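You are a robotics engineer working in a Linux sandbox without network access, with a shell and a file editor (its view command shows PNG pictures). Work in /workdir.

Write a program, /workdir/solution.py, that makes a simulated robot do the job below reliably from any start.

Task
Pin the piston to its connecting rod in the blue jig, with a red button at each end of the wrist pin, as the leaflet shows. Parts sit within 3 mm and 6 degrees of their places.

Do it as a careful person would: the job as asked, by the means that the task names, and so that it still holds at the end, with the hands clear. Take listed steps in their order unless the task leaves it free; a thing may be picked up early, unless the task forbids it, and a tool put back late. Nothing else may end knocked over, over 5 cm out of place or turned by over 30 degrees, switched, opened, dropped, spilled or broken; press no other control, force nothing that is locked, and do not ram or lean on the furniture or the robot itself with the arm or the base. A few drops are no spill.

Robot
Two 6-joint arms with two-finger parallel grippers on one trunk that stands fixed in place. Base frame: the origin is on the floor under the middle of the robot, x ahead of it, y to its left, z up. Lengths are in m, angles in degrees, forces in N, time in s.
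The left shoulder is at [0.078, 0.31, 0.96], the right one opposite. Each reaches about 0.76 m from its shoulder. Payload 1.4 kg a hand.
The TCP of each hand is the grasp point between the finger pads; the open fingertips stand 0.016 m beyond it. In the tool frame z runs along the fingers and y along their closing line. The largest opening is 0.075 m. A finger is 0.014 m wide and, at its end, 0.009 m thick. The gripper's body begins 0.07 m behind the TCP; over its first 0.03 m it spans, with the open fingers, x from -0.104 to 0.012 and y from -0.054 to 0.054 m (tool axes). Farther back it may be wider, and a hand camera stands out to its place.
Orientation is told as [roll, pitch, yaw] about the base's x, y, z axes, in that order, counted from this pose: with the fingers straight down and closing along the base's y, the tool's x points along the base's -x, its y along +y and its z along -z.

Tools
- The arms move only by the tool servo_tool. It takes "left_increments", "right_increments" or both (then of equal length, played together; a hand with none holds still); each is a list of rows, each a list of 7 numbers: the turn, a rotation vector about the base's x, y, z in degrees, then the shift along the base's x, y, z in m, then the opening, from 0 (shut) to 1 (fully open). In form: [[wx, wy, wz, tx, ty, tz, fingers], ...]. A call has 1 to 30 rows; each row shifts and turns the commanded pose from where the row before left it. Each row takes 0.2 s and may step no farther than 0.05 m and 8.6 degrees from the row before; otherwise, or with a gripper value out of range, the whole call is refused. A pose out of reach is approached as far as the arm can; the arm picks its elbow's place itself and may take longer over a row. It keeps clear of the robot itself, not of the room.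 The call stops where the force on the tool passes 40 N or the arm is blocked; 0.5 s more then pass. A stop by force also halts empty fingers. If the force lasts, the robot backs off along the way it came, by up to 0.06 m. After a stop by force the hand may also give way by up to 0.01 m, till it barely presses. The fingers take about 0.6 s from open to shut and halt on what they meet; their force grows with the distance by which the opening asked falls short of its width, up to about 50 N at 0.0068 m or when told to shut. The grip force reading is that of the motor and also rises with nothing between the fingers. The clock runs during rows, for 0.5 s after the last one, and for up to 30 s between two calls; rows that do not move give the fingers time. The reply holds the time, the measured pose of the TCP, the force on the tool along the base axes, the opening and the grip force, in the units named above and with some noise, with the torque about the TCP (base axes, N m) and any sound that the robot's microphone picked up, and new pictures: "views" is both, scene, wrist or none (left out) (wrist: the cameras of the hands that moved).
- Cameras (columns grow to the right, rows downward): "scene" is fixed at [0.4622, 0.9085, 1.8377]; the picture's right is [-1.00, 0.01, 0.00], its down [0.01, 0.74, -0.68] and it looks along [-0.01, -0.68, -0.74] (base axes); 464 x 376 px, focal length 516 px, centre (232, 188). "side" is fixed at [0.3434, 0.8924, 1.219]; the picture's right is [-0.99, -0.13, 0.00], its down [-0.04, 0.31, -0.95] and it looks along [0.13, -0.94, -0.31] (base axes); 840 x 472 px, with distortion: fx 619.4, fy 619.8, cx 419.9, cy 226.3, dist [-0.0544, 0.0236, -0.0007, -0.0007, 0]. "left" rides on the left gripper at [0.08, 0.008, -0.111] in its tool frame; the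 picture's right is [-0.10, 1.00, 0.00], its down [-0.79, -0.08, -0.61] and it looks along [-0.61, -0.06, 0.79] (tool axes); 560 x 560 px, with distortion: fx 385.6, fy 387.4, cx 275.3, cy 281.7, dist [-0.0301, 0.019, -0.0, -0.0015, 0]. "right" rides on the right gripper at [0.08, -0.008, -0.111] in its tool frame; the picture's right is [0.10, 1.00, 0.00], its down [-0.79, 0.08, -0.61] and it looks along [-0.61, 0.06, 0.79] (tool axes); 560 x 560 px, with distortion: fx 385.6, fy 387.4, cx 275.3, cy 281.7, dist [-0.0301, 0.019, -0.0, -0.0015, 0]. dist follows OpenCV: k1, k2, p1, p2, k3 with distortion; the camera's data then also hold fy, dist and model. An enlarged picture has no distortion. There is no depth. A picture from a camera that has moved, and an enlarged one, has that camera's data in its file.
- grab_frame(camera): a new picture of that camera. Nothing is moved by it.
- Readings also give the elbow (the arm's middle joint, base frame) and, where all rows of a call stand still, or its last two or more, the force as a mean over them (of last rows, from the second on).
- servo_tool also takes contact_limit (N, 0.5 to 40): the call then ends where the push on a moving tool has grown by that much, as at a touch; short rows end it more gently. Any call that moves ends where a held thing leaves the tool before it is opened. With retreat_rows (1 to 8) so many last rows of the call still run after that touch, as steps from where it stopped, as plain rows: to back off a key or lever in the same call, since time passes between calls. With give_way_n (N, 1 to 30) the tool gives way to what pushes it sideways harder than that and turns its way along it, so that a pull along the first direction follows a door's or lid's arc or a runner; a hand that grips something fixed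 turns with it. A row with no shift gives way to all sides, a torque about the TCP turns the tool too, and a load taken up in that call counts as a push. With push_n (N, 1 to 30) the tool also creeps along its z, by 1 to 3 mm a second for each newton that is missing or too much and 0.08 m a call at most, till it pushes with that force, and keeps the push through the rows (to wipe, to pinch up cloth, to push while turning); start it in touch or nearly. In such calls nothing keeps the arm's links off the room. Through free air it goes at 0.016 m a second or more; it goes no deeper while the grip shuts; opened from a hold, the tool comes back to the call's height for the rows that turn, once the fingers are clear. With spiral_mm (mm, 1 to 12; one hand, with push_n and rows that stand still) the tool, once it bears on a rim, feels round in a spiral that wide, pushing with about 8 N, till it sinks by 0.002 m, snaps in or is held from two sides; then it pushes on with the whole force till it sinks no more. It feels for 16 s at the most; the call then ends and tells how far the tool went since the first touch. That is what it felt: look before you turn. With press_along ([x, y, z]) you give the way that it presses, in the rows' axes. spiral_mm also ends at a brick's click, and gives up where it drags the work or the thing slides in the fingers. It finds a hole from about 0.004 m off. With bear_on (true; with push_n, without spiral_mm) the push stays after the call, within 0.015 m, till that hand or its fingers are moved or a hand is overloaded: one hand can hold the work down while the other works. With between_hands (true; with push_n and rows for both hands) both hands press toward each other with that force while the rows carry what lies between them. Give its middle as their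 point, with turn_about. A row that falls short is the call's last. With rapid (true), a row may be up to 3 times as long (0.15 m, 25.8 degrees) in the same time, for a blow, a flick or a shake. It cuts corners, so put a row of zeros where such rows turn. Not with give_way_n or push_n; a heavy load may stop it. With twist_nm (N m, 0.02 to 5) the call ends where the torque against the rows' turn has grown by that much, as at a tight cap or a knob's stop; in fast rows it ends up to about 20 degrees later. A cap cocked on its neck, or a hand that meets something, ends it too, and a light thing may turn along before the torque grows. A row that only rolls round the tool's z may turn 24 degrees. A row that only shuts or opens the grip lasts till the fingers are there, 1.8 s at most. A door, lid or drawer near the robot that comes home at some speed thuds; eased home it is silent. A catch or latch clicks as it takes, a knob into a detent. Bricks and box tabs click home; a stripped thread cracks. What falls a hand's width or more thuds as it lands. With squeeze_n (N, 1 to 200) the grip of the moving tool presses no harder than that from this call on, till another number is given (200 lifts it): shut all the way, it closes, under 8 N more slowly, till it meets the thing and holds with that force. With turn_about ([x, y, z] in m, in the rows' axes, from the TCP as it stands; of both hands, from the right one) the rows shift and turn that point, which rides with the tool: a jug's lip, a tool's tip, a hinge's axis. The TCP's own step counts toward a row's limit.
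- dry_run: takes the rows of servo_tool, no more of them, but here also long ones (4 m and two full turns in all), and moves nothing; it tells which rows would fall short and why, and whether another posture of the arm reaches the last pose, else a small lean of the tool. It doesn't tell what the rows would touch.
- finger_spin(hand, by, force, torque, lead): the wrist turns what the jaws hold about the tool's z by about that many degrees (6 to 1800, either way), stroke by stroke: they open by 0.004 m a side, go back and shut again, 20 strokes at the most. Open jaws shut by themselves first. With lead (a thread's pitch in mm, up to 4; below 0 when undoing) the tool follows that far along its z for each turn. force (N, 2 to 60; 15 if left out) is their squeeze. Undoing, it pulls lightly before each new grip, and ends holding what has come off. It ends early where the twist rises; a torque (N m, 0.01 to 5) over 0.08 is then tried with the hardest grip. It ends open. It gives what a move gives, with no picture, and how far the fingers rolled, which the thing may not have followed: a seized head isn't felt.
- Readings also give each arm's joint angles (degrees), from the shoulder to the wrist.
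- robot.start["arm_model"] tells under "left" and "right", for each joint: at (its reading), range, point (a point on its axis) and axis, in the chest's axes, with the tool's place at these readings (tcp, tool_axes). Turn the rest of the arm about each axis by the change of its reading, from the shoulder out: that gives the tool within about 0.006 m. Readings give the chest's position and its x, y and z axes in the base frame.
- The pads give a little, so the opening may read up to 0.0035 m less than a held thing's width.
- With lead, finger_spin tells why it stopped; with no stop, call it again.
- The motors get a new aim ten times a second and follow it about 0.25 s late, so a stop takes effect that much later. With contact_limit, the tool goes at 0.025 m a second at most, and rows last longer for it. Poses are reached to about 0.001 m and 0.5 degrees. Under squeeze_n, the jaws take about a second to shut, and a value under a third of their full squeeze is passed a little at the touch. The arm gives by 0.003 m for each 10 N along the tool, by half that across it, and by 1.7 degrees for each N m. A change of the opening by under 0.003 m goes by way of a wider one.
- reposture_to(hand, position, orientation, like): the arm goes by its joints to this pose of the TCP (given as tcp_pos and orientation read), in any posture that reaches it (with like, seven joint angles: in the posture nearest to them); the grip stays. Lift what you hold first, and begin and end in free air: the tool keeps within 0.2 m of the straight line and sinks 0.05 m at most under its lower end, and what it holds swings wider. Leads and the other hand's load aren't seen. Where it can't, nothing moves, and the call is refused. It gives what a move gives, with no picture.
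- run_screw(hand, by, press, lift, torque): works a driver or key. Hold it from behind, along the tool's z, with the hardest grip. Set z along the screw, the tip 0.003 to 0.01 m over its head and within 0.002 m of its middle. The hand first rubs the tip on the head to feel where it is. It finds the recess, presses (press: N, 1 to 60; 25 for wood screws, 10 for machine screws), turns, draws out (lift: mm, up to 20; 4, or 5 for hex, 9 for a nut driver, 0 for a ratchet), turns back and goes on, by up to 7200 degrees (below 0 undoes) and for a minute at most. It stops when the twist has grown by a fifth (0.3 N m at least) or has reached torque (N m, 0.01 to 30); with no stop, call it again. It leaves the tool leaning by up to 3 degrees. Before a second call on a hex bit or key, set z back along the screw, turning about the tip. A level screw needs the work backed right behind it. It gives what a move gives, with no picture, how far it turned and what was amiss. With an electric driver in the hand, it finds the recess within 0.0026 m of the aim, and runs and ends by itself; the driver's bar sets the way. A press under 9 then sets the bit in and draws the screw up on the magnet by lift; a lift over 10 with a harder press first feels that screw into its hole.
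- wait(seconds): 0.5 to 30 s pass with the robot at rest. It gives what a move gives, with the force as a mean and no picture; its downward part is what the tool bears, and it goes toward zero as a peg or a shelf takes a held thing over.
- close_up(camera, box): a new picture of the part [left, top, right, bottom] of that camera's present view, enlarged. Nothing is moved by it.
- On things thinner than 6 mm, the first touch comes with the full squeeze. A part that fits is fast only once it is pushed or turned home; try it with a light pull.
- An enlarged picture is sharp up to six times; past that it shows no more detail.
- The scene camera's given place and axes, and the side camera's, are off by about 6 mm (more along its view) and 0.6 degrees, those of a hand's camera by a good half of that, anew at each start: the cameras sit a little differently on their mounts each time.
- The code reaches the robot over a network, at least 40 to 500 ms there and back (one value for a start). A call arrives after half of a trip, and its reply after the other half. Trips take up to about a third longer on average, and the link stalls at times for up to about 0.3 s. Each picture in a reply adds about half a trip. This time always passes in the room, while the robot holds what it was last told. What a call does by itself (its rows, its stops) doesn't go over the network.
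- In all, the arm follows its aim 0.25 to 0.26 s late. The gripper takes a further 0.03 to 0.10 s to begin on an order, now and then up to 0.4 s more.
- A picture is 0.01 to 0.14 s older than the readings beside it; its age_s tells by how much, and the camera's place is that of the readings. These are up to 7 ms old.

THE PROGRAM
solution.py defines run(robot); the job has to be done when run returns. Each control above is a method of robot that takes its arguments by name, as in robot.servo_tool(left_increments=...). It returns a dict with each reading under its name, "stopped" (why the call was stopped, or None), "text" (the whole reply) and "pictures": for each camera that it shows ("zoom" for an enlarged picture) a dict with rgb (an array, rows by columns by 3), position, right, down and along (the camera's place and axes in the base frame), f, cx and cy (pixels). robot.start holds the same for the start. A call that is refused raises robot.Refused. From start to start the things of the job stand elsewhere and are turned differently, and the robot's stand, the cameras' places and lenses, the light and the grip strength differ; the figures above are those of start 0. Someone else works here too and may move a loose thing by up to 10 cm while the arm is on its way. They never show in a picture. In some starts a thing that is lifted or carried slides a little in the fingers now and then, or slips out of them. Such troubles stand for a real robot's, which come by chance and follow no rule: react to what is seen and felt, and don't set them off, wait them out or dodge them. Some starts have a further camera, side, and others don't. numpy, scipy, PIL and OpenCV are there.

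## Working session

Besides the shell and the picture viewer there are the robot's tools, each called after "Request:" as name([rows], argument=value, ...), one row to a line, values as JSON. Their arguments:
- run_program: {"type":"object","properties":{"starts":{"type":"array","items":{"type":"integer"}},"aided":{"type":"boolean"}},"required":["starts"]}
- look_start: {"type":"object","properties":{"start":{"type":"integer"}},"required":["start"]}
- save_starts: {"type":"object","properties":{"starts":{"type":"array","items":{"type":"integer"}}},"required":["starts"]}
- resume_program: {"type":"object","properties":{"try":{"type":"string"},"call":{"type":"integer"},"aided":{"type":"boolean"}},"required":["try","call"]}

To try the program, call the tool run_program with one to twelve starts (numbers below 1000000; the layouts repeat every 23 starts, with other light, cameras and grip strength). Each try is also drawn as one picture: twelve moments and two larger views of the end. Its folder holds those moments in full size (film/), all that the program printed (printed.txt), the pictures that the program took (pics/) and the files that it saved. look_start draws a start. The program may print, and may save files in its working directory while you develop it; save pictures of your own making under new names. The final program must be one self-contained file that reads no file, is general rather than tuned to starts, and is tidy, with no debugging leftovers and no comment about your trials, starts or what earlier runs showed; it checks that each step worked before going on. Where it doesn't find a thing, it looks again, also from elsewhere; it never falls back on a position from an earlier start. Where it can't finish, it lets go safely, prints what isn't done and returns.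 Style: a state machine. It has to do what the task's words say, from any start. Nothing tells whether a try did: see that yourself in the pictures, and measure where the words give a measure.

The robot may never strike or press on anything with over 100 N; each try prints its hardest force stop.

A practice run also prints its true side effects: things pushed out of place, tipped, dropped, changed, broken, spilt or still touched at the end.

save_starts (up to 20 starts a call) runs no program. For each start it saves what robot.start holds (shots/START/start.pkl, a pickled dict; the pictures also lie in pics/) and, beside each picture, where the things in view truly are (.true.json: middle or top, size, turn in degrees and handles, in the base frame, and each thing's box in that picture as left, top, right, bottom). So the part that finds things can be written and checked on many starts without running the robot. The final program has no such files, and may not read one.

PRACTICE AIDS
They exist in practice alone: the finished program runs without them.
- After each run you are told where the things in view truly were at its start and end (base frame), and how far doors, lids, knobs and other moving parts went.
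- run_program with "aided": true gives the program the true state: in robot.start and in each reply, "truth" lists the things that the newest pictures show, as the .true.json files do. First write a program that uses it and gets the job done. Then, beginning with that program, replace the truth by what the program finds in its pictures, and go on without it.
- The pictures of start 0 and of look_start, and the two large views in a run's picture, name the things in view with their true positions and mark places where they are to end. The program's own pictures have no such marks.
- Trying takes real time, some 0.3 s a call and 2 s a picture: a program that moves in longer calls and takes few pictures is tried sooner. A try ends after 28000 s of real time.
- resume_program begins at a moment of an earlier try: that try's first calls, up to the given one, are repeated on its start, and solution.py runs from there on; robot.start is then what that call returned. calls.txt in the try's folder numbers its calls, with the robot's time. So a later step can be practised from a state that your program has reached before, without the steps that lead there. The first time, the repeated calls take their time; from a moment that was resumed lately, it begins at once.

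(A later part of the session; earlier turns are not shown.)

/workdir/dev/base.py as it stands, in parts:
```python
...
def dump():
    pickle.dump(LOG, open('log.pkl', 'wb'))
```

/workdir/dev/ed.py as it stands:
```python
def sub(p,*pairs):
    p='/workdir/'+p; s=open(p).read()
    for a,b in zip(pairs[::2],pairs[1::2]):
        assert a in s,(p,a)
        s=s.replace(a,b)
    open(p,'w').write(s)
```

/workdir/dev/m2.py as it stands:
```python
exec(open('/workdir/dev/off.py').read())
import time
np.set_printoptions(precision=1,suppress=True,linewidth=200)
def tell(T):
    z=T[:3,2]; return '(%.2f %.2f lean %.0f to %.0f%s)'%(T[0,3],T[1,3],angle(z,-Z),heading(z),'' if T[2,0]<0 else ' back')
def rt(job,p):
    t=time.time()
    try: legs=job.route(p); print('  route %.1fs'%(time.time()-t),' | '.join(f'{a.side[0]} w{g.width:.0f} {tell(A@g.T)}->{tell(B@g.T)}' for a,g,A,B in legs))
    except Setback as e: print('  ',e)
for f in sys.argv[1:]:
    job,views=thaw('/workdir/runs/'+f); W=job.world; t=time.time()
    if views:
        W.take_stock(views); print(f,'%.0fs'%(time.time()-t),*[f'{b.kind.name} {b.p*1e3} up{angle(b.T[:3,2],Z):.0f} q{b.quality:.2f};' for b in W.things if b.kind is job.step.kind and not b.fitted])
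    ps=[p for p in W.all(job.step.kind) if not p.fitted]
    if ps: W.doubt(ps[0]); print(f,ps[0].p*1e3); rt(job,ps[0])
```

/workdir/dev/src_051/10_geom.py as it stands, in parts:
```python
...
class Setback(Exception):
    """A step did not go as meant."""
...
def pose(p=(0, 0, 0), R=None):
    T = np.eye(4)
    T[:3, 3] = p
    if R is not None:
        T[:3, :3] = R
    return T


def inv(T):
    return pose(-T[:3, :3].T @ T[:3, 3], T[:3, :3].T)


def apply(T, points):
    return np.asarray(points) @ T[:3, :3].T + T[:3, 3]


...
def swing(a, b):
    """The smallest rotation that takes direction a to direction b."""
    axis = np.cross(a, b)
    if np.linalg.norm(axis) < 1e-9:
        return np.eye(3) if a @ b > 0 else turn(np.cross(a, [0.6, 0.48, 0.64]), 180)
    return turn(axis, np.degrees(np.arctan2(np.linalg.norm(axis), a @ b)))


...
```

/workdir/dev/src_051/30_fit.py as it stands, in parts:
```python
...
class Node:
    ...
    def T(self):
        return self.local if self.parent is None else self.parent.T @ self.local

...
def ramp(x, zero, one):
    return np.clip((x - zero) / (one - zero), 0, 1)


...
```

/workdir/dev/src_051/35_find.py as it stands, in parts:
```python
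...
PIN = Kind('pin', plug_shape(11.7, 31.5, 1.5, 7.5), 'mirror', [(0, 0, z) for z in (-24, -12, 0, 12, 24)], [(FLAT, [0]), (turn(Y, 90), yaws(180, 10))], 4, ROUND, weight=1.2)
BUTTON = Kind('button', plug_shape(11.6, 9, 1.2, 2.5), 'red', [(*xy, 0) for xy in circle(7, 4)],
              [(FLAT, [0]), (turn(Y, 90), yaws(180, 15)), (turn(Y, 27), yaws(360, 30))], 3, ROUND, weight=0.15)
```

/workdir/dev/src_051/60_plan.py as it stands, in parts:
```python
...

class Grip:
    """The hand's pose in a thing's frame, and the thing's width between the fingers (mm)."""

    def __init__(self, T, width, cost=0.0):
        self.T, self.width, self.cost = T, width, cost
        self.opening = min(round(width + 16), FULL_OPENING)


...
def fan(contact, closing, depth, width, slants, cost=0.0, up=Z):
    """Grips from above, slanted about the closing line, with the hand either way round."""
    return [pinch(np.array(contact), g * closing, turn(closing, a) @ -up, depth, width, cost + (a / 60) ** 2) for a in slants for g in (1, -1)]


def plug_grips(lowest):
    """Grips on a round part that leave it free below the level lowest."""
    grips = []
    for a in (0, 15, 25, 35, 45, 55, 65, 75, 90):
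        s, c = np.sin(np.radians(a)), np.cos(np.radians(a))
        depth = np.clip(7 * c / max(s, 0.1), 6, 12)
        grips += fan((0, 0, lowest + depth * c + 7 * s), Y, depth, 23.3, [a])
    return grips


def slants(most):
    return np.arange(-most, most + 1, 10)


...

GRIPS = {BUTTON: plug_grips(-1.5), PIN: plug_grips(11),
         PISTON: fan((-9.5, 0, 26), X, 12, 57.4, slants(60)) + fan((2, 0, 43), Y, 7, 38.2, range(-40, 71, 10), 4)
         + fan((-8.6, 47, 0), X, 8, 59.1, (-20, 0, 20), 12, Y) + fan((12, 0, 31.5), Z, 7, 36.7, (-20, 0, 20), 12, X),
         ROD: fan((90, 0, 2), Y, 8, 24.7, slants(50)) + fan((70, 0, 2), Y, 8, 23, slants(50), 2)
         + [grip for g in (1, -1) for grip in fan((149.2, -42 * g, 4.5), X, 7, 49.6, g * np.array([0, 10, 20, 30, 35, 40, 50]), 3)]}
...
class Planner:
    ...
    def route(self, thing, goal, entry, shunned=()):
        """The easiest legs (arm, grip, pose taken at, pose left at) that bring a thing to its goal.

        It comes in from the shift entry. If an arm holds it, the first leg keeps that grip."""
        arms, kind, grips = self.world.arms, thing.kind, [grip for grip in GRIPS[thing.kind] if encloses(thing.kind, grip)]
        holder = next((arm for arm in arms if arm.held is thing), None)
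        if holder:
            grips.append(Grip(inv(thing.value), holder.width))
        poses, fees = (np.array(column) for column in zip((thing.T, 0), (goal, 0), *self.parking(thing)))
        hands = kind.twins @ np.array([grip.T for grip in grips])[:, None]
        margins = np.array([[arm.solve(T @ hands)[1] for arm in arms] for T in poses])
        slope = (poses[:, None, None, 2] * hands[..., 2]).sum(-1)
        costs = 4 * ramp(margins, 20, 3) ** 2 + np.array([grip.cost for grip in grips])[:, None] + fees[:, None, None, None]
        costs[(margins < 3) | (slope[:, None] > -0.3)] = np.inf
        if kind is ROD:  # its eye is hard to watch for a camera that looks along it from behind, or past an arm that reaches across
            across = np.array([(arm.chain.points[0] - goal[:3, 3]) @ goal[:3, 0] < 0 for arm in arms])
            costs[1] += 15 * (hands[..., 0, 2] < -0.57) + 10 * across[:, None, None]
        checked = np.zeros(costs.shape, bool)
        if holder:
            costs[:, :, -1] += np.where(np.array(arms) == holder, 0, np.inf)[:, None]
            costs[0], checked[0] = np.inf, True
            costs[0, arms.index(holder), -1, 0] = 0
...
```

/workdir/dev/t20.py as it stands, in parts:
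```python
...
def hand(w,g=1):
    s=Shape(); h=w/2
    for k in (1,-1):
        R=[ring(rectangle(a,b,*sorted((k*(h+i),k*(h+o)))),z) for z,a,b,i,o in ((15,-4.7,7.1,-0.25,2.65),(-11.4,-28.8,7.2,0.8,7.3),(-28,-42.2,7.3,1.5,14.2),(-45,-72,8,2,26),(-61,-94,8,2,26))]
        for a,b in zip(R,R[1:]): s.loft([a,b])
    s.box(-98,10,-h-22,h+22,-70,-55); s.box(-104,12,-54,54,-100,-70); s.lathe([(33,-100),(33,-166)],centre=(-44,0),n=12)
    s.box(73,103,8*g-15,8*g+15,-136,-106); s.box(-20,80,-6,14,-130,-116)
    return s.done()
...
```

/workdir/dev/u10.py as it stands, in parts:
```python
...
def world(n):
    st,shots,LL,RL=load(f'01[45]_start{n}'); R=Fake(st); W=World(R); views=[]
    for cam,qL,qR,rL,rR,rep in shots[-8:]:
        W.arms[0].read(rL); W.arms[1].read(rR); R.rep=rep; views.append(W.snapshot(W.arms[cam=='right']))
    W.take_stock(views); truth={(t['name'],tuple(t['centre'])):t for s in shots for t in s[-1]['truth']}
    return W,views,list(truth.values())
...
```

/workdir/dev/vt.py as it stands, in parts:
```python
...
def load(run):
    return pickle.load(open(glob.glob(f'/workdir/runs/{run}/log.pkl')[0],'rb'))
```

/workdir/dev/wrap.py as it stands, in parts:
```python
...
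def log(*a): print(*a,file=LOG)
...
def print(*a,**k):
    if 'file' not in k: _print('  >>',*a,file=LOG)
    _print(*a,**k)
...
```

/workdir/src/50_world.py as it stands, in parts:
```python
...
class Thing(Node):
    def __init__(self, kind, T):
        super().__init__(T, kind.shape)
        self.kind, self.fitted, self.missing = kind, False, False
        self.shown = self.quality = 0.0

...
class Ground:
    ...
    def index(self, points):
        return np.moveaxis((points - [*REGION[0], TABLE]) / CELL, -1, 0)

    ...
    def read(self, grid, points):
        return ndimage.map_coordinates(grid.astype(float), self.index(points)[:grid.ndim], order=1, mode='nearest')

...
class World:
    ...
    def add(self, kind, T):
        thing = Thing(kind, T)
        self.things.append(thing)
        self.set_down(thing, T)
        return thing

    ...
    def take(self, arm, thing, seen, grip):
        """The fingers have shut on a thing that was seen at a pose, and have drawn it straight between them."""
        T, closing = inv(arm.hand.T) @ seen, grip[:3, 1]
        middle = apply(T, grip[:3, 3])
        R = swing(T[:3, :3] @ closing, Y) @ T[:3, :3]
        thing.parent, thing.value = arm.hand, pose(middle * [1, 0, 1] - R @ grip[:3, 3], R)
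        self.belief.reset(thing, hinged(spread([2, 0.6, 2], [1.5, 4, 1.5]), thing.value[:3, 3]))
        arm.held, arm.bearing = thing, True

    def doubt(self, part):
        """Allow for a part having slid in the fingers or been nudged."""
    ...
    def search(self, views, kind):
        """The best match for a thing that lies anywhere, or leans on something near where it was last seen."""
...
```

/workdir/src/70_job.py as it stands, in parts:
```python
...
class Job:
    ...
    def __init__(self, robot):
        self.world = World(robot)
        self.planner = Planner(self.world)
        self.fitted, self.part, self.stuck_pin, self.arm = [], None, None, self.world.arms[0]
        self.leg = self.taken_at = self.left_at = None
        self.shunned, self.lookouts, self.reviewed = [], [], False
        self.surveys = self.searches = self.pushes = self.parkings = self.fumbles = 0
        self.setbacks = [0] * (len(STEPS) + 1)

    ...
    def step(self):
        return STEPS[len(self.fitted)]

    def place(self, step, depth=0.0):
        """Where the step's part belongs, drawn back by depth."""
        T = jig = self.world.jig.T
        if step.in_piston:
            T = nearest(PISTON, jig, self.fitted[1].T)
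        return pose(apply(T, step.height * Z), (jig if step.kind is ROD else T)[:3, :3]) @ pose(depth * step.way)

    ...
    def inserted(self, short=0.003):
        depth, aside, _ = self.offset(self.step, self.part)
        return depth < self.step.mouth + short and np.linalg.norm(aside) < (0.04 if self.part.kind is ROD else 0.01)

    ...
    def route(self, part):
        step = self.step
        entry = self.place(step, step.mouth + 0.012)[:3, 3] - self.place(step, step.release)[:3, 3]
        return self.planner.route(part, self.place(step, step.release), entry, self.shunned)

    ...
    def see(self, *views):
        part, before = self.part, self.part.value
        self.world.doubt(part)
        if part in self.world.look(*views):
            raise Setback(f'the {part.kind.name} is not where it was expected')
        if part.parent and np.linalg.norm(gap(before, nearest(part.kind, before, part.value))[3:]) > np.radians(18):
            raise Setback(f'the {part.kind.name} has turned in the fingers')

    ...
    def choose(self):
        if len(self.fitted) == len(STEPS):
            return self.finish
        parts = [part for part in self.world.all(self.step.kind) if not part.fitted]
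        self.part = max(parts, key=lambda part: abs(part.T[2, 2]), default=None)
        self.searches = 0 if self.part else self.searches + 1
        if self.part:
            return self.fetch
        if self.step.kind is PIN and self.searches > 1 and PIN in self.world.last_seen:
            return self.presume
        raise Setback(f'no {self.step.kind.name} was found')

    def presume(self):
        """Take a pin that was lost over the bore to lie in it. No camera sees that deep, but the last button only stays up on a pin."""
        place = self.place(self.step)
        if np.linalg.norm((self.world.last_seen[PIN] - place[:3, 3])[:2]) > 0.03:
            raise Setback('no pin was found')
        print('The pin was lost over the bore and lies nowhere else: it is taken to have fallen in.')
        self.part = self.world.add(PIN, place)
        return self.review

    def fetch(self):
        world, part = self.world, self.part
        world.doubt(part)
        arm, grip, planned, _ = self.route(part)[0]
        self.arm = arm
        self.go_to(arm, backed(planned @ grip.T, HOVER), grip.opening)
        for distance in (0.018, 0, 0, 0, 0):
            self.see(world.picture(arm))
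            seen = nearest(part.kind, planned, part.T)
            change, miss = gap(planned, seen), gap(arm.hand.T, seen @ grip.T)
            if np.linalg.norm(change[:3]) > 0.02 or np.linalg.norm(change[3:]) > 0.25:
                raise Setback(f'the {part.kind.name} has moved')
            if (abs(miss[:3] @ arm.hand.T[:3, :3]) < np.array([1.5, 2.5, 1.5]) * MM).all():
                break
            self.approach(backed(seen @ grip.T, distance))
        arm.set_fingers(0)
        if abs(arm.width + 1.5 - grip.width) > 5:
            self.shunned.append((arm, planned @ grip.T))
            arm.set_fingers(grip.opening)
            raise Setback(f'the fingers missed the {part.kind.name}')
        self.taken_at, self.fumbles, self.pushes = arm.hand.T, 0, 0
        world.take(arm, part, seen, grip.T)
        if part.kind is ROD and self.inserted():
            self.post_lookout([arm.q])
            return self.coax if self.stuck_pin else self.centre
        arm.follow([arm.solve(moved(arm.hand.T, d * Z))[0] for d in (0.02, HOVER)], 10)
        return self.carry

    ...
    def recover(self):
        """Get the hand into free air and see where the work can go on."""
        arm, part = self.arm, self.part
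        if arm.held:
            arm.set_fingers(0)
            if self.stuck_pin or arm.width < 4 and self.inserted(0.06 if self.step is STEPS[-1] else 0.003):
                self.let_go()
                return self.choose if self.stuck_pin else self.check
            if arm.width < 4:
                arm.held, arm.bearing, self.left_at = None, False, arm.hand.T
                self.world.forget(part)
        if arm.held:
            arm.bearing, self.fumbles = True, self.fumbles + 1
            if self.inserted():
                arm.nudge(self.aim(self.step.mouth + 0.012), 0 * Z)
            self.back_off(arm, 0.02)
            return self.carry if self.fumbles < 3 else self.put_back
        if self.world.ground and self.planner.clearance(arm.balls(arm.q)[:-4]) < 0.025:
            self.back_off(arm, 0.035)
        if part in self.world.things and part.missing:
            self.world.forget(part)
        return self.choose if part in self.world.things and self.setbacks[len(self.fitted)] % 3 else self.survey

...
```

```bash
cd /workdir; export OMP_NUM_THREADS=1; python3 - <<'E'
import sys; sys.path.insert(0,'dev')
from ed import sub
sub('src/60_plan.py',
'''def plug_grips(lowest):
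    """Grips on a round part that leave it free below the level lowest."""
    grips = []
''','''def plug_grips(lowest, length):
    """Grips on a round part that leave it free below the level lowest, and one by its ends for when it lies against something."""
    grips = fan((0, 0, 0), Z, 7, length, [0], 12, X)
''',
"GRIPS = {BUTTON: plug_grips(-1.5), PIN: plug_grips(11),","GRIPS = {BUTTON: plug_grips(-1.5, 18), PIN: plug_grips(11, 63),",
"fan((70, 0, 2), Y, 8, 23, slants(50), 2)","fan((70, 0, 2), Y, 8, 23, slants(50), 14)")
E
(REDO=/tmp/m3.txt timeout 400 python3 dev/m3.py 92 93 94 95 96 97 98 99 100 101 102 103 > /tmp/a.txt 2>&1 &  (timeout 100 python3 dev/m2.py 051_start272/cp_168.pkl; timeout 300 python3 dev/g9.py 111 97 102 105) > /tmp/b.txt 2>&1; wait); cat /tmp/a.txt /tmp/b.txt
```

```text
92 3 3 L0 pin [538.  37.] z90 by jig 0 l63 45>0|l23 25h>65 24.0s
94 3 1 L2 pin [587. 108.] z90 by jig 4 FAIL no grip that 3.2s
94 3 3 L2 pin [601. 116.] z90 by jig 1 l63 45>0|l23 25h>65 10.3s
95 3 1 L3 pin [486.  97.] z90 by jig 3 r63 45>0|r23 25h>65 38.4s
96 4 2 L4 button [590. 147.] z90 by jig 3 FAIL no grip that 5.5s
97 3 3 L5 pin [528. 152.] z90 by jig 0 l63 15h>0|l23 25h>65 18.9s
99 3 2 L7 pin [482. 171.] z90 by jig 3 l63 45>0|r23 25h>65 16.3s
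100 3 3 L8 pin [445.  93.] z90 by jig 3 r63 45>0|l23 45>45h 44.4s
051_start272/cp_168.pkl [ 294.9 -342.3  741.7]
  route 0.5s r w25 (0.38 -0.34 lean 30 to -2)->(0.36 -0.35 lean 30 to -100) | r w25 (0.36 -0.36 lean 10 to 80)->(0.50 -0.13 lean 10 to 89)
L19 but r23 26>25 m24; pis r38 50>40h m8; rod r25 30>30|r25 10>10 m28; pin l23 35>35 m22; but r23 27>25 m22; 
L 5 but l23 26>25 m21; pis l38 20h>70|l57 30>30 m23; rod r50 35>35 m59; pin l23 1>0h|l23 25h>65 m61; but l23 39>35 m31; 
L10 but r23 45>45 m36; pis l38 30h>60|l57 40>40 m25; rod r50 35>35 m66; pin l23 35>35 m12; but l23 39>35 m18; 
L13 but r23 48>45 m54; pis l38 50>40h|l57 30>30 m27; rod r25 20>20 m23; pin l23 35>35 m31; but l23 30>25 m17; 
```

```bash
cd /workdir; export OMP_NUM_THREADS=1; python3 - <<'E'
import sys; sys.path.insert(0,'dev')
from ed import sub
sub('src/70_job.py',
"""        self.shunned, self.lookouts, self.reviewed = [], [], False
""","""        self.shunned, self.lookouts, self.reviewed, self.lost_over_bore = [], [], False, False
""",
"""        self.searches = 0 if self.part else self.searches + 1
        if self.part:
            return self.fetch
        if self.step.kind is PIN and self.searches > 1 and PIN in self.world.last_seen:
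            return self.presume
        raise Setback(f'no {self.step.kind.name} was found')
""","""        self.searches += 1
        if self.part is None:
            raise Setback(f'no {self.step.kind.name} was found')
        return self.fetch
""",
"""        place = self.place(self.step)
        if np.linalg.norm((self.world.last_seen[PIN] - place[:3, 3])[:2]) > 0.03:
            raise Setback('no pin was found')
        print('The pin was lost over the bore and lies nowhere else: it is taken to have fallen in.')
        self.part = self.world.add(PIN, place)
""","""        print('The pin was lost over the bore and lies nowhere else: it is taken to have fallen in.')
        self.part, self.lost_over_bore = self.world.add(PIN, self.place(self.step)), False
""",
"""        world.doubt(part)
        arm, grip, planned, _ = self.route(part)[0]
        self.arm = arm
""","""        world.doubt(part)
        part.missing = True  # a part that no route leads from is searched for anew
        arm, grip, planned, _ = self.route(part)[0]
        self.arm, self.searches, part.missing = arm, 0, False
""",
"""                arm.held, arm.bearing, self.left_at = None, False, arm.hand.T
""","""                self.lost_over_bore = part.kind is PIN and self.inserted(0.1)
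                arm.held, arm.bearing, self.left_at = None, False, arm.hand.T
""",
"""        return self.choose if part in self.world.things and self.setbacks""",
"""        if self.lost_over_bore and self.searches > 1:
            return self.presume
        return self.choose if part in self.world.things and self.setbacks""",
"""        self.taken_at, self.fumbles, self.pushes = arm.hand.T, 0, 0
""","""        self.taken_at, self.fumbles, self.pushes, self.lost_over_bore = arm.hand.T, 0, 0, False
""")
E
cat dev/s25.py; cat dev/ticket.txt
```

```text
# test harness: lets a part fall on its way to the jig, or leaves the rod off centre
import fcntl
with open('/workdir/dev/ticket.txt','r+') as f:
    fcntl.flock(f,fcntl.LOCK_EX); todo=json.load(f); MODE=todo.pop(0); f.seek(0); f.truncate(); json.dump(todo,f)
log('MODE',MODE); _print('test',MODE)
PENDING=[True]; INP=[False]
@wrapm(Job,'present')
def _(old,J):
    INP[0]=True
    try: return old(J)
    finally: INP[0]=False
@wrapm(Job,'go')
def _(old,J,arm,q,opening=None):
    if not (MODE[0]=='drop' and PENDING[0] and INP[0] and arm.held and len(J.fitted)==MODE[1]): return old(J,arm,q,opening)
    PENDING[0]=False
    follow=arm.follow
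    def cut(st,*a,**k):
        del arm.follow
        st=np.array([arm.q,*st]); path=np.vstack([np.linspace(x,y,30) for x,y in zip(st,st[1:])])
        d=np.array([np.linalg.norm((arm.pose_at(x)[:3,3]-arm.pose_at(q)[:3,3])[:2]) for x in path])
        i=len(path)-1 if MODE[2]==0 else int(np.flatnonzero(d>MODE[2]).max(initial=0))
        follow(list(path[1:i+1:5])+[path[i]],*a,**k)
        log('  DROP at',arm.held.p*1e3)
        arm.bearing=False
        try: arm.set_fingers(min(arm.width+25,75))
        except Setback: pass
        J.world.robot.wait(seconds=1)
        raise Setback('test drop')
    arm.follow=cut
    return old(J,arm,q,opening)
@wrapm(Job,'check')
def _(old,J):
    if MODE[0]=='off' and PENDING[0] and len(J.fitted)==2:
        PENDING[0]=False; J.accept(); return J.choose
    return old(J)
@wrapm(Job,'centre')
def _(old,J):
    if not (MODE[0]=='off' and PENDING[0]): return old(J)
    J.line_up(0,1.1*MM); J.arm.nudge(moved(J.aim(0),J.world.jig.T[:3,:3]@np.array([*MODE[1],0])*MM)); J.rest_part(); J.watch(); J.let_go(); return J.check
@wrapm(Planner,'cramp')
def _(old,P,arm,thing,T,width,shifts):
    if MODE[-1]=='grip' and thing.kind is PISTON and thing.parent is None and JOB.parkings==0 and len(shifts)==1 and np.linalg.norm(T[:3,3]-thing.p)<0.1:
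        if width!=(53 if thing.T[2,0]>0.9 else 75) and abs(thing.T[2,2])<0.6: return np.inf
    return old(P,arm,thing,T,width,shifts)
JOB.run(JOB.survey)
[]
```

```bash
cd /workdir; export OMP_NUM_THREADS=1; python3 - <<'E'
import sys; sys.path.insert(0,'dev')
from ed import sub
sub('src/60_plan.py',
'''class Grip:
    """The hand's pose''','''MAKESHIFT = 12  # the cost of a grip that is good only for getting a part out of an awkward place


class Grip:
    """The hand's pose''',
"fan((0, 0, 0), Z, 7, length, [0], 12, X)","fan((0, 0, 0), Z, 7, length, [0], MAKESHIFT, X)",
"(-20, 0, 20), 12, Y)","(-20, 0, 20), MAKESHIFT, Y)","(-20, 0, 20), 12, X)","(-20, 0, 20), MAKESHIFT, X)",
"slants(50), 14)","slants(50), MAKESHIFT)",
"grips.append(Grip(inv(thing.value), holder.width))","grips.append(Grip(inv(thing.value), holder.width, thing.grip.cost))",
"""        costs = 4 * ramp(margins, 20, 3) ** 2 + np.array([grip.cost for grip in grips])[:, None] + fees[:, None, None, None]
""","""        prices = np.array([[grip.cost] for grip in grips])
        costs = 4 * ramp(margins, 20, 3) ** 2 + prices + fees[:, None, None, None]
        costs[1] += 20 * (prices >= MAKESHIFT)
""")
sub('src/50_world.py',
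"""        self.kind, self.fitted, self.missing = kind, False, False
""","""        self.kind, self.fitted, self.missing, self.grip = kind, False, False, None
""",
"""        T, closing = inv(arm.hand.T) @ seen, grip[:3, 1]
        middle = apply(T, grip[:3, 3])
        R = swing(T[:3, :3] @ closing, Y) @ T[:3, :3]
        thing.parent, thing.value = arm.hand, pose(middle * [1, 0, 1] - R @ grip[:3, 3], R)
""","""        T, closing, middle = inv(arm.hand.T) @ seen, grip.T[:3, 1], grip.T[:3, 3]
        R = swing(T[:3, :3] @ closing, Y) @ T[:3, :3]
        thing.parent, thing.grip, thing.value = arm.hand, grip, pose(apply(T, middle) * [1, 0, 1] - R @ middle, R)
""")
sub('src/70_job.py',"world.take(arm, part, seen, grip.T)","world.take(arm, part, seen, grip)")
s=open('dev/s25.py').read()
a=s.index("import fcntl"); b=s.index("log('MODE'")
s=s[:a]+'''import fcntl,re
TABLE_OF_MODES=json.load(open('/workdir/dev/modes.json')); m=re.search(r'start(\\d+)',os.getcwd()); log('cwd',os.getcwd())
if m: MODE=TABLE_OF_MODES.get(m.group(1),['plain'])
else:
    with open('/workdir/dev/ticket.txt','r+') as f:
        fcntl.flock(f,fcntl.LOCK_EX); todo=json.load(f); MODE=todo.pop(0); f.seek(0); f.truncate(); json.dump(todo,f)
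'''+s[b:]
a=s.index("    if MODE[-1]=='grip'"); b=s.index("    return old(P,arm,thing,T,width,shifts)")
s=s[:a]+'''    if MODE[-1]=='ends' and thing.kind is PIN and thing.parent is None and JOB.parkings==0 and len(shifts)==1 and np.linalg.norm(T[:3,3]-thing.p)<0.05:
        if width!=75 and abs(thing.T[2,2])<0.3: return np.inf
'''+s[b:]
open('dev/s26.py','w').write(s)
import json
order=[304,295,284,286,287,288,282,283,285,289,290,291]
M={304:['plain','ends'],284:['drop',3,0],286:['drop',4,0],282:['drop',3,0.06],283:['drop',4,0.05],290:['drop',0,0.03],289:['drop',3,0.12,'ends']}
json.dump({str(k):v for k,v in M.items()},open('dev/modes.json','w')); json.dump([M.get(k,['plain']) for k in order],open('dev/ticket.txt','w'))
E
(timeout 280 python3 dev/g9.py 92 93 94 95 96 97 98 99 100 101 102 103 > /tmp/a.txt 2>&1 &  timeout 280 python3 dev/g9.py 104 105 106 107 108 109 110 111 112 113 114 > /tmp/b.txt 2>&1; wait); cat /tmp/a.txt /tmp/b.txt; python3 -m pyflakes --version 2>/dev/null; dev/mk.sh '{"minutes":70,"setbacks":8,"script":"/workdir/dev/s26.py"}'
```

```text
L 0 but r23 47>45 m16; pis r57 54>30|l57 50>50 m27; rod r25 0h>0h|r50 30>30 m37; pin l23 45>45 m17; but l23 48>45 m22; 
L 1 but l23 38>35 m24; pis l57 10h>10h|l57 40>40 m27; rod r25 10>10|r50 35>35 m30; pin l23 45>45 m29; but l23 41>35 m14; 
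L 2 but l23 49>45 m21; pis l57 30h>60|r57 60>60 m18; rod r50 30>30 m35; pin l23 45>45 m16; but l23 20>45 m21; 
L 3 but l23 24>25 m19; pis l57 45>30h|l57 30>30 m22; rod r25 0>0h|r50 35>35 m60; pin l23 35>35 m24; but l23 34>35 m30; 
L 4 but l23 39>35 m22; pis l57 29>30 m5; rod r50 30>30 m37; pin l23 45>45 m28; but l23 41>35 m13; 
L 5 but l23 26>25 m21; pis l38 20h>70|l57 30>30 m23; rod r50 35>35 m59; pin l23 1>0h|l23 25h>65 m61; but l23 39>35 m31; 
L 6 but r23 52>55 m49; pis l57 14>20|r57 50>50 m23; rod r50 36>35 m66; pin l23 35>35 m12; but l23 3>0h|l23 25h>65 m61; 
L 7 but l23 13>15 m16; pis l57 20>20 m20; rod r50 35>35 m37; pin l23 25>25 m18; but l23 47>45h m14; 
L 8 but l23 18>15 m16; pis l57 40h>50|l57 20>20 m19; rod r25 30>30 m22; pin l23 25>25 m19; but l23 17>35 m45; 
L 9 but l23 48>45 m20; pis l57 50>50 m22; rod r50 30>30 m34; pin l23 45>45 m12; but l23 49>45 m17; 
L10 but r23 45>45 m36; pis l38 30h>60|l57 40>40 m25; rod r50 35>35 m66; pin l23 35>35 m12; but l23 39>35 m18; 
L11 but l23 27>25 m40; pis l38 53>30 m18; rod r25 10h>10h|r25 30>30 m28; pin l23 26>25 m24; but l23 27>25 m30; 
L12 but l23 26>25 m25; pis l57 40>20h|l57 30>30 m28; rod r50 30>30 m35; pin l23 35>35 m29; but l23 29>25 m15; 
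L13 but r23 48>45 m54; pis l38 50>40h|l57 30>30 m27; rod r25 20>20 m23; pin l23 35>35 m31; but l23 30>25 m17; 
L14 but l23 35>35 m22; pis l57 41>40 m25; rod r50 36>35 m27; pin l23 45>45 m27; but l23 46>45 m32; 
L15 but l23 39>35 m29; pis l57 20>20|r57 50>50 m22; rod r50 30>30 m58; pin l23 35>35 m15; but l23 40>35 m20; 
L16 but l23 38>35 m21; pis l57 30>40 m23; rod r50 31>30 m39; pin l23 46>45 m27; but l23 24h>65 m63; 
L17 but l23 27>25 m29; pis l57 21>20 m13; rod r50 31>30 m40; pin l23 25>25 m12; but l23 30>25 m18; 
L18 but l23 27>25 m25; pis l57 20>30 m30; rod r25 0>0h|r50 35>35 m50; pin l23 34>35 m30; but l23 23>25 m16; 
L19 but r23 26>25 m24; pis r38 50>40h m8; rod r25 30>30|r25 10>10 m28; pin l23 35>35 m22; but r23 27>25 m22; 
L20 but l23 27>25 m17; pis l57 3h>0h|l57 30>30 m21; rod r25 1h>0h|r50 35>35 m25; pin l23 35>35 m20; but l23 6>35 m26; 
L21 but l23 40>35 m20; pis l57 10h>0h|l57 40>40 m23; rod r25 30>30|r50 35>35 m29; pin l23 46>45 m25; but l23 50>45 m30; 
L22 but l23 18>15 m32; pis l57 10>0h|l57 10>10 m17; rod r50 35>35 m54; pin l23 15>15 m14; but l23 11>15 m20; 
built 2325 {"minutes":70,"setbacks":8,"script":"/workdir/dev/s26.py"}
```

Request:
run_program(starts=[304,295,284,286,287,288,282,283,285,289,290,291])

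```text
start 304: the program ran to its end; ended at 2119 s after 569 calls; force stops 0; side effects: none; picture: runs/052_start304/film.png
truly, at the start (base frame, m): red pin button middle [0.306, 0.039, 0.739], turned 116.0 degrees; forged piston middle [0.428, 0.379, 0.759], turned 143.0 degrees; bushed connecting rod middle [0.451, -0.224, 0.742], turned 1.0 degrees; steel wrist pin middle [0.345, 0.065, 0.742], turned -104.0 degrees; red pin button middle [0.358, -0.085, 0.739], turned 52.0 degrees; scrap tray middle [0.346, 0.473, 0.744], turned -160.0 degrees
truly, at the end (base frame, m): red pin button middle [0.564, 0.075, 0.754], turned -180.0 degrees; forged piston middle [0.564, 0.083, 0.795], turned -90.0 degrees; bushed connecting rod middle [0.564, -0.007, 0.794], turned -90.0 degrees; steel wrist pin middle [0.564, 0.075, 0.795], turned -126.0 degrees; red pin button middle [0.564, 0.075, 0.835], turned -42.0 degrees; scrap tray middle [0.346, 0.473, 0.744], turned -160.0 degrees; black cover nut middle [0.507, 0.577, 0.827], turned -90.0 degrees; black cover nut middle [0.542, 0.577, 0.827], turned -90.0 degrees; rusty gear middle [0.575, 0.47, 0.764], turned -90.0 degrees; gear carton middle [0.575, 0.47, 0.74], turned -90.0 degrees; gold pump cover middle [0.525, 0.621, 0.814], turned -90.0 degrees
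test ['plain', 'ends']
Setback: the left arm was stopped: stopped in row 12 (left hand): the held thing left the tool; the commanded pose is now the measured one.
Setback: the left arm was stopped: stopped in row 12 (left hand): the held thing left the tool; the commanded pose is now the measured one.
Setback: the rod is not where it was expected.
Setback: the right arm was stopped: stopped in row 14 (right hand): the held thing left the tool; the commanded pose is now the measured one.
Setback: the right arm was stopped: stopped in row 25 (right hand): the held thing left the tool; the commanded pose is now the measured one.
The piston is pinned to its rod, with a button at each end.

start 295: the program ran to its end; ended at 1298 s after 446 calls; force stops 0; side effects: none; picture: runs/052_start295/film.png
truly, at the start (base frame, m): red pin button middle [0.302, -0.028, 0.739], turned -106.0 degrees; forged piston middle [0.379, 0.22, 0.759], turned -143.0 degrees; bushed connecting rod middle [0.394, -0.337, 0.742], turned 0.0 degrees; steel wrist pin middle [0.439, 0.028, 0.761], turned -97.0 degrees; red pin button middle [0.383, -0.155, 0.739], turned -80.0 degrees; scrap tray middle [0.375, 0.331, 0.744], turned -90.0 degrees
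truly, at the end (base frame, m): red pin button middle [0.514, -0.025, 0.754], turned -100.0 degrees; forged piston middle [0.514, -0.017, 0.795], turned -91.0 degrees; bushed connecting rod middle [0.515, -0.108, 0.794], turned -90.0 degrees; steel wrist pin middle [0.514, -0.026, 0.795], turned -44.0 degrees; red pin button middle [0.514, -0.025, 0.835], turned 5.0 degrees; scrap tray middle [0.375, 0.331, 0.744], turned -90.0 degrees; black cover nut middle [0.457, 0.477, 0.827], turned -90.0 degrees; black cover nut middle [0.492, 0.477, 0.827], turned -90.0 degrees; gold pump cover middle [0.475, 0.52, 0.814], turned -90.0 degrees; blue gear housing middle [0.475, 0.52, 0.792], turned -90.0 degrees; rusty gear middle [0.525, 0.37, 0.764], turned -90.0 degrees; black cover nut middle [0.475, 0.566, 0.827], turned -90.0 degrees; gear carton middle [0.525, 0.37, 0.74], turned -90.0 degrees
test ['plain']
Setback: the right arm has met something.
Setback: the right arm has met something.
The piston is pinned to its rod, with a button at each end.

start 284: the program ran to its end; ended at 1315 s after 382 calls; force stops 0; side effects: none; picture: runs/052_start284/film.png
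truly, at the start (base frame, m): red pin button middle [0.48, 0.198, 0.739], turned 44.0 degrees; forged piston middle [0.347, 0.348, 0.781], turned 36.0 degrees; bushed connecting rod middle [0.358, -0.119, 0.742], turned -154.0 degrees; steel wrist pin middle [0.421, 0.088, 0.761], turned -10.0 degrees; red pin button middle [0.399, 0.002, 0.742], turned 65.0 degrees; scrap tray middle [0.376, 0.451, 0.744], turned -94.0 degrees; rusty gear middle [0.525, 0.47, 0.764], turned -90.0 degrees; gear carton middle [0.525, 0.47, 0.74], turned -90.0 degrees; piston leaflet middle [0.72, 0.086, 0.863], turned -78.0 degrees
truly, at the end (base frame, m): forged piston middle [0.514, 0.083, 0.795], turned -91.0 degrees; bushed connecting rod middle [0.514, -0.008, 0.794], turned -90.0 degrees; steel wrist pin middle [0.514, 0.075, 0.795], turned 46.0 degrees; red pin button middle [0.514, 0.075, 0.835], turned 18.0 degrees; scrap tray middle [0.376, 0.451, 0.744], turned -94.0 degrees; rusty gear middle [0.525, 0.47, 0.764], turned -90.0 degrees; gear carton middle [0.525, 0.47, 0.74], turned -90.0 degrees
test ['drop', 3, 0]
Setback: test drop.
Setback: no pin was found.
Setback: no pin was found.
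The pin was lost over the bore and lies nowhere else: it is taken to have fallen in.
The piston is pinned to its rod, with a button at each end.

start 286: the program ran to its end; ended at 1481 s after 422 calls; force stops 0; side effects: none; picture: runs/052_start286/film.png
truly, at the start (base frame, m): red pin button middle [0.317, 0.068, 0.739], turned 22.0 degrees; forged piston middle [0.379, 0.307, 0.759], turned 53.0 degrees; bushed connecting rod middle [0.479, -0.334, 0.742], turned -128.0 degrees; steel wrist pin middle [0.32, -0.094, 0.761], turned -40.0 degrees; red pin button middle [0.366, -0.125, 0.739], turned -169.0 degrees; scrap tray middle [0.44, 0.434, 0.744], turned -102.0 degrees
truly, at the end (base frame, m): red pin button middle [0.564, 0.024, 0.835], turned -65.0 degrees; forged piston middle [0.564, 0.033, 0.795], turned -90.0 degrees; bushed connecting rod middle [0.564, -0.058, 0.794], turned -90.0 degrees; steel wrist pin middle [0.564, 0.025, 0.795], turned 65.0 degrees; red pin button middle [0.564, 0.025, 0.754], turned 89.0 degrees; scrap tray middle [0.44, 0.434, 0.744], turned -102.0 degrees; black cover nut middle [0.507, 0.527, 0.827], turned -90.0 degrees; black cover nut middle [0.542, 0.527, 0.827], turned -90.0 degrees; gold pump cover middle [0.525, 0.57, 0.814], turned -90.0 degrees; rusty gear middle [0.575, 0.42, 0.764], turned -90.0 degrees; gear carton middle [0.575, 0.42, 0.74], turned -90.0 degrees
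test ['drop', 4, 0]
Setback: test drop.
Setback: no button sits in the top of the bore.
Setback: no grip that is within reach leads to the jig.
The piston is pinned to its rod, with a button at each end.

start 287: the program ran to its end; ended at 1072 s after 336 calls; force stops 0; side effects: none; picture: runs/052_start287/film.png
truly, at the start (base frame, m): red pin button middle [0.325, 0.107, 0.739], turned -152.0 degrees; forged piston middle [0.309, 0.369, 0.781], turned 38.0 degrees; bushed connecting rod middle [0.303, -0.223, 0.742], turned 82.0 degrees; steel wrist pin middle [0.273, 0.07, 0.761], turned 78.0 degrees; red pin button middle [0.395, -0.11, 0.739], turned 170.0 degrees; scrap tray middle [0.377, 0.438, 0.744], turned -92.0 degrees
truly, at the end (base frame, m): red pin button middle [0.515, 0.075, 0.754], turned -168.0 degrees; forged piston middle [0.515, 0.083, 0.795], turned -90.0 degrees; bushed connecting rod middle [0.514, -0.007, 0.794], turned -90.0 degrees; steel wrist pin middle [0.515, 0.075, 0.795], turned -178.0 degrees; red pin button middle [0.515, 0.075, 0.835], turned 95.0 degrees; scrap tray middle [0.377, 0.438, 0.744], turned -92.0 degrees; black cover nut middle [0.457, 0.577, 0.827], turned -90.0 degrees; black cover nut middle [0.492, 0.577, 0.827], turned -90.0 degrees; rusty gear middle [0.525, 0.47, 0.764], turned -90.0 degrees; gear carton middle [0.525, 0.47, 0.74], turned -90.0 degrees; gold pump cover middle [0.475, 0.62, 0.814], turned -90.0 degrees; blue gear housing middle [0.475, 0.62, 0.792], turned -90.0 degrees; black cover nut middle [0.475, 0.666, 0.827], turned -90.0 degrees
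test ['plain']
The piston is pinned to its rod, with a button at each end.

start 288: the program ran to its end; ended at 971 s after 323 calls; force stops 0; side effects: none; picture: runs/052_start288/film.png
truly, at the start (base frame, m): red pin button middle [0.362, 0.197, 0.739], turned -117.0 degrees; forged piston middle [0.586, 0.22, 0.781], turned 82.0 degrees; bushed connecting rod middle [0.369, -0.124, 0.742], turned -24.0 degrees; steel wrist pin middle [0.359, 0.04, 0.761], turned -90.0 degrees; red pin button middle [0.448, -0.004, 0.739], turned 125.0 degrees; scrap tray middle [0.425, 0.48, 0.744], turned -90.0 degrees
truly, at the end (base frame, m): red pin button middle [0.564, 0.125, 0.754], turned -40.0 degrees; forged piston middle [0.564, 0.133, 0.795], turned -91.0 degrees; bushed connecting rod middle [0.564, 0.042, 0.794], turned -90.0 degrees; steel wrist pin middle [0.564, 0.124, 0.795], turned -27.0 degrees; red pin button middle [0.564, 0.124, 0.835], turned -162.0 degrees; scrap tray middle [0.425, 0.48, 0.744], turned -90.0 degrees; black cover nut middle [0.507, 0.627, 0.827], turned -90.0 degrees
test ['plain']
The piston is pinned to its rod, with a button at each end.

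start 282: the program ran to its end; ended at 1535 s after 357 calls; force stops 0; side effects: new piston on the floor; picture: runs/052_start282/film.png
truly, at the start (base frame, m): red pin button middle [0.318, 0.053, 0.739], turned -87.0 degrees; forged piston middle [0.499, 0.211, 0.784], turned 48.0 degrees; bushed connecting rod middle [0.404, -0.198, 0.742], turned -103.0 degrees; steel wrist pin middle [0.475, 0.1, 0.761], turned -19.0 degrees; red pin button middle [0.372, 0.026, 0.741], turned 88.0 degrees; scrap tray middle [0.425, 0.38, 0.744], turned -90.0 degrees; rusty gear middle [0.575, 0.42, 0.764], turned -90.0 degrees; gear carton middle [0.575, 0.42, 0.74], turned -90.0 degrees
truly, at the end (base frame, m): red pin button middle [0.565, 0.025, 0.754], turned -56.0 degrees; forged piston middle [0.349, -0.177, 0.029], turned -53.0 degrees; bushed connecting rod middle [0.404, -0.198, 0.742], turned -103.0 degrees; steel wrist pin middle [0.475, 0.1, 0.761], turned -19.0 degrees; red pin button middle [0.372, 0.026, 0.741], turned 88.0 degrees; scrap tray middle [0.425, 0.38, 0.744], turned -90.0 degrees; black cover nut middle [0.507, 0.527, 0.827], turned -90.0 degrees; gold pump cover middle [0.525, 0.57, 0.814], turned -90.0 degrees; rusty gear middle [0.575, 0.42, 0.764], turned -90.0 degrees; blue gear housing middle [0.525, 0.57, 0.792], turned -90.0 degrees; gear carton middle [0.575, 0.42, 0.74], turned -90.0 degrees
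test ['drop', 3, 0.06]
Setback: the button has moved.
Setback: the right arm was stopped: stopped in row 17 (right hand): the held thing left the tool; the commanded pose is now the measured one.
Setback: no piston was found.
Setback: no piston was found.
Setback: no piston was found.
Setback: no piston was found.
Setback: no piston was found.
Setback: no piston was found.
Setback: no piston was found.

start 283: the program ran to its end; ended at 2173 s after 543 calls; force stops 0; side effects: none; picture: runs/052_start283/film.png
truly, at the start (base frame, m): red pin button middle [0.461, 0.208, 0.741], turned -95.0 degrees; forged piston middle [0.518, 0.348, 0.78], turned -2.0 degrees; bushed connecting rod middle [0.369, -0.091, 0.742], turned -16.0 degrees; steel wrist pin middle [0.331, 0.1, 0.761], turned -19.0 degrees; red pin button middle [0.464, 0.044, 0.739], turned -80.0 degrees; scrap tray middle [0.425, 0.53, 0.744], turned -90.0 degrees
truly, at the end (base frame, m): red pin button middle [0.532, 0.123, 0.754], turned 17.0 degrees; forged piston middle [0.565, 0.182, 0.796], turned -91.0 degrees; bushed connecting rod middle [0.564, 0.091, 0.795], turned -90.0 degrees; steel wrist pin middle [0.565, 0.174, 0.795], turned 47.0 degrees; red pin button middle [0.565, 0.174, 0.754], turned -45.0 degrees; scrap tray middle [0.425, 0.53, 0.744], turned -90.0 degrees
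test ['drop', 4, 0.05]
Setback: test drop.
Setback: no grip that is within reach leads to the jig.
Setback: no grip that is within reach leads to the jig.
Setback: no grip that is within reach leads to the jig.
Setback: no grip that is within reach leads to the jig.
Setback: no grip that is within reach leads to the jig.
Setback: no grip that is within reach leads to the jig.
Setback: no grip that is within reach leads to the jig.

start 285: the program ran to its end; ended at 1135 s after 346 calls; force stops 0; side effects: none; picture: runs/052_start285/film.png
truly, at the start (base frame, m): red pin button middle [0.372, 0.046, 0.739], turned -178.0 degrees; forged piston middle [0.403, 0.24, 0.78], turned -165.0 degrees; bushed connecting rod middle [0.484, -0.242, 0.742], turned -53.0 degrees; steel wrist pin middle [0.377, -0.034, 0.761], turned 110.0 degrees; red pin button middle [0.51, -0.085, 0.739], turned 10.0 degrees; scrap tray middle [0.475, 0.38, 0.744], turned -90.0 degrees
truly, at the end (base frame, m): red pin button middle [0.614, 0.025, 0.754], turned 157.0 degrees; forged piston middle [0.615, 0.034, 0.795], turned -91.0 degrees; bushed connecting rod middle [0.614, -0.056, 0.794], turned -90.0 degrees; steel wrist pin middle [0.615, 0.026, 0.795], turned -158.0 degrees; red pin button middle [0.615, 0.026, 0.835], turned 45.0 degrees; scrap tray middle [0.475, 0.38, 0.744], turned -90.0 degrees; black cover nut middle [0.557, 0.527, 0.827], turned -90.0 degrees; black cover nut middle [0.592, 0.527, 0.827], turned -90.0 degrees
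test ['plain']
The piston is pinned to its rod, with a button at each end.

start 289: the program ran to its end; ended at 2099 s after 608 calls; force stops 0; side effects: none; picture: runs/052_start289/film.png
truly, at the start (base frame, m): red pin button middle [0.291, 0.034, 0.739], turned -58.0 degrees; forged piston middle [0.485, 0.189, 0.759], turned 174.0 degrees; bushed connecting rod middle [0.439, -0.256, 0.742], turned 135.0 degrees; steel wrist pin middle [0.436, 0.004, 0.761], turned -46.0 degrees; red pin button middle [0.435, -0.082, 0.739], turned 154.0 degrees; scrap tray middle [0.375, 0.38, 0.744], turned -90.0 degrees; rusty gear middle [0.525, 0.42, 0.764], turned -90.0 degrees
truly, at the end (base frame, m): red pin button middle [0.514, 0.025, 0.754], turned 21.0 degrees; forged piston middle [0.514, 0.033, 0.795], turned -90.0 degrees; bushed connecting rod middle [0.514, -0.057, 0.794], turned -90.0 degrees; steel wrist pin middle [0.514, 0.025, 0.795], turned -132.0 degrees; red pin button middle [0.515, 0.025, 0.835], turned 71.0 degrees; scrap tray middle [0.375, 0.38, 0.744], turned -90.0 degrees; rusty gear middle [0.525, 0.42, 0.764], turned -90.0 degrees
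test ['drop', 3, 0.12, 'ends']
Setback: the left arm was stopped: stopped in row 14 (left hand): the held thing left the tool; the commanded pose is now the measured one.
Setback: the left arm was stopped: stopped in row 27 (left hand): the held thing left the tool; the commanded pose is now the measured one.
Setback: the rod does not sit right.
Setback: test drop.
Setback: the left arm was stopped: stopped in row 11 (left hand): the held thing left the tool; the commanded pose is now the measured one.
The piston is pinned to its rod, with a button at each end.

start 290: the program ran to its end; ended at 2291 s after 551 calls; force stops 0; side effects: none; picture: runs/052_start290/film.png
truly, at the start (base frame, m): red pin button middle [0.362, 0.159, 0.739], turned 82.0 degrees; forged piston middle [0.441, 0.351, 0.78], turned -41.0 degrees; bushed connecting rod middle [0.492, -0.105, 0.742], turned -79.0 degrees; steel wrist pin middle [0.38, 0.073, 0.761], turned -164.0 degrees; red pin button middle [0.464, 0.085, 0.747], turned 100.0 degrees; scrap tray middle [0.475, 0.48, 0.744], turned -90.0 degrees; rusty gear middle [0.625, 0.52, 0.764], turned -90.0 degrees; gear carton middle [0.625, 0.52, 0.74], turned -90.0 degrees; black cover nut middle [0.557, 0.627, 0.827], turned -90.0 degrees; black cover nut middle [0.592, 0.627, 0.827], turned -90.0 degrees
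truly, at the end (base frame, m): red pin button middle [0.614, 0.125, 0.754], turned 44.0 degrees; forged piston middle [0.614, 0.134, 0.795], turned -90.0 degrees; bushed connecting rod middle [0.614, 0.043, 0.794], turned -90.0 degrees; steel wrist pin middle [0.614, 0.125, 0.795], turned -114.0 degrees; red pin button middle [0.575, 0.131, 0.751], turned -180.0 degrees; scrap tray middle [0.475, 0.48, 0.744], turned -90.0 degrees
test ['drop', 0, 0.03]
Setback: test drop.
Setback: the piston has moved.
Setback: no grip that is within reach leads to the jig.
Setback: no grip that is within reach leads to the jig.
Setback: no grip that is within reach leads to the jig.
Setback: no grip that is within reach leads to the jig.
Setback: no grip that is within reach leads to the jig.
Setback: no grip that is within reach leads to the jig.
Setback: no grip that is within reach leads to the jig.
Setback: no grip that is within reach leads to the jig.

start 291: the program ran to its end; ended at 1103 s after 311 calls; force stops 0; side effects: none; picture: runs/052_start291/film.png
truly, at the start (base frame, m): red pin button middle [0.351, 0.094, 0.739], turned -11.0 degrees; forged piston middle [0.414, 0.244, 0.78], turned 141.0 degrees; bushed connecting rod middle [0.381, -0.205, 0.742], turned -136.0 degrees; steel wrist pin middle [0.334, 0.038, 0.761], turned 32.0 degrees; red pin button middle [0.457, -0.062, 0.739], turned -163.0 degrees; scrap tray middle [0.425, 0.38, 0.744], turned -90.0 degrees
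truly, at the end (base frame, m): red pin button middle [0.565, 0.025, 0.754], turned 67.0 degrees; forged piston middle [0.565, 0.033, 0.795], turned -90.0 degrees; bushed connecting rod middle [0.564, -0.058, 0.794], turned -90.0 degrees; steel wrist pin middle [0.565, 0.024, 0.795], turned 134.0 degrees; red pin button middle [0.564, 0.024, 0.835], turned -145.0 degrees; scrap tray middle [0.425, 0.38, 0.744], turned -90.0 degrees; black cover nut middle [0.507, 0.527, 0.827], turned -90.0 degrees; black cover nut middle [0.542, 0.527, 0.827], turned -90.0 degrees; gold pump cover middle [0.525, 0.57, 0.814], turned -90.0 degrees; rusty gear middle [0.575, 0.42, 0.764], turned -90.0 degrees; blue gear housing middle [0.525, 0.57, 0.792], turned -90.0 degrees; gear carton middle [0.575, 0.42, 0.74], turned -90.0 degrees; black cover nut middle [0.525, 0.616, 0.827], turned -90.0 degrees
test ['plain']
The piston is pinned to its rod, with a button at each end.
```

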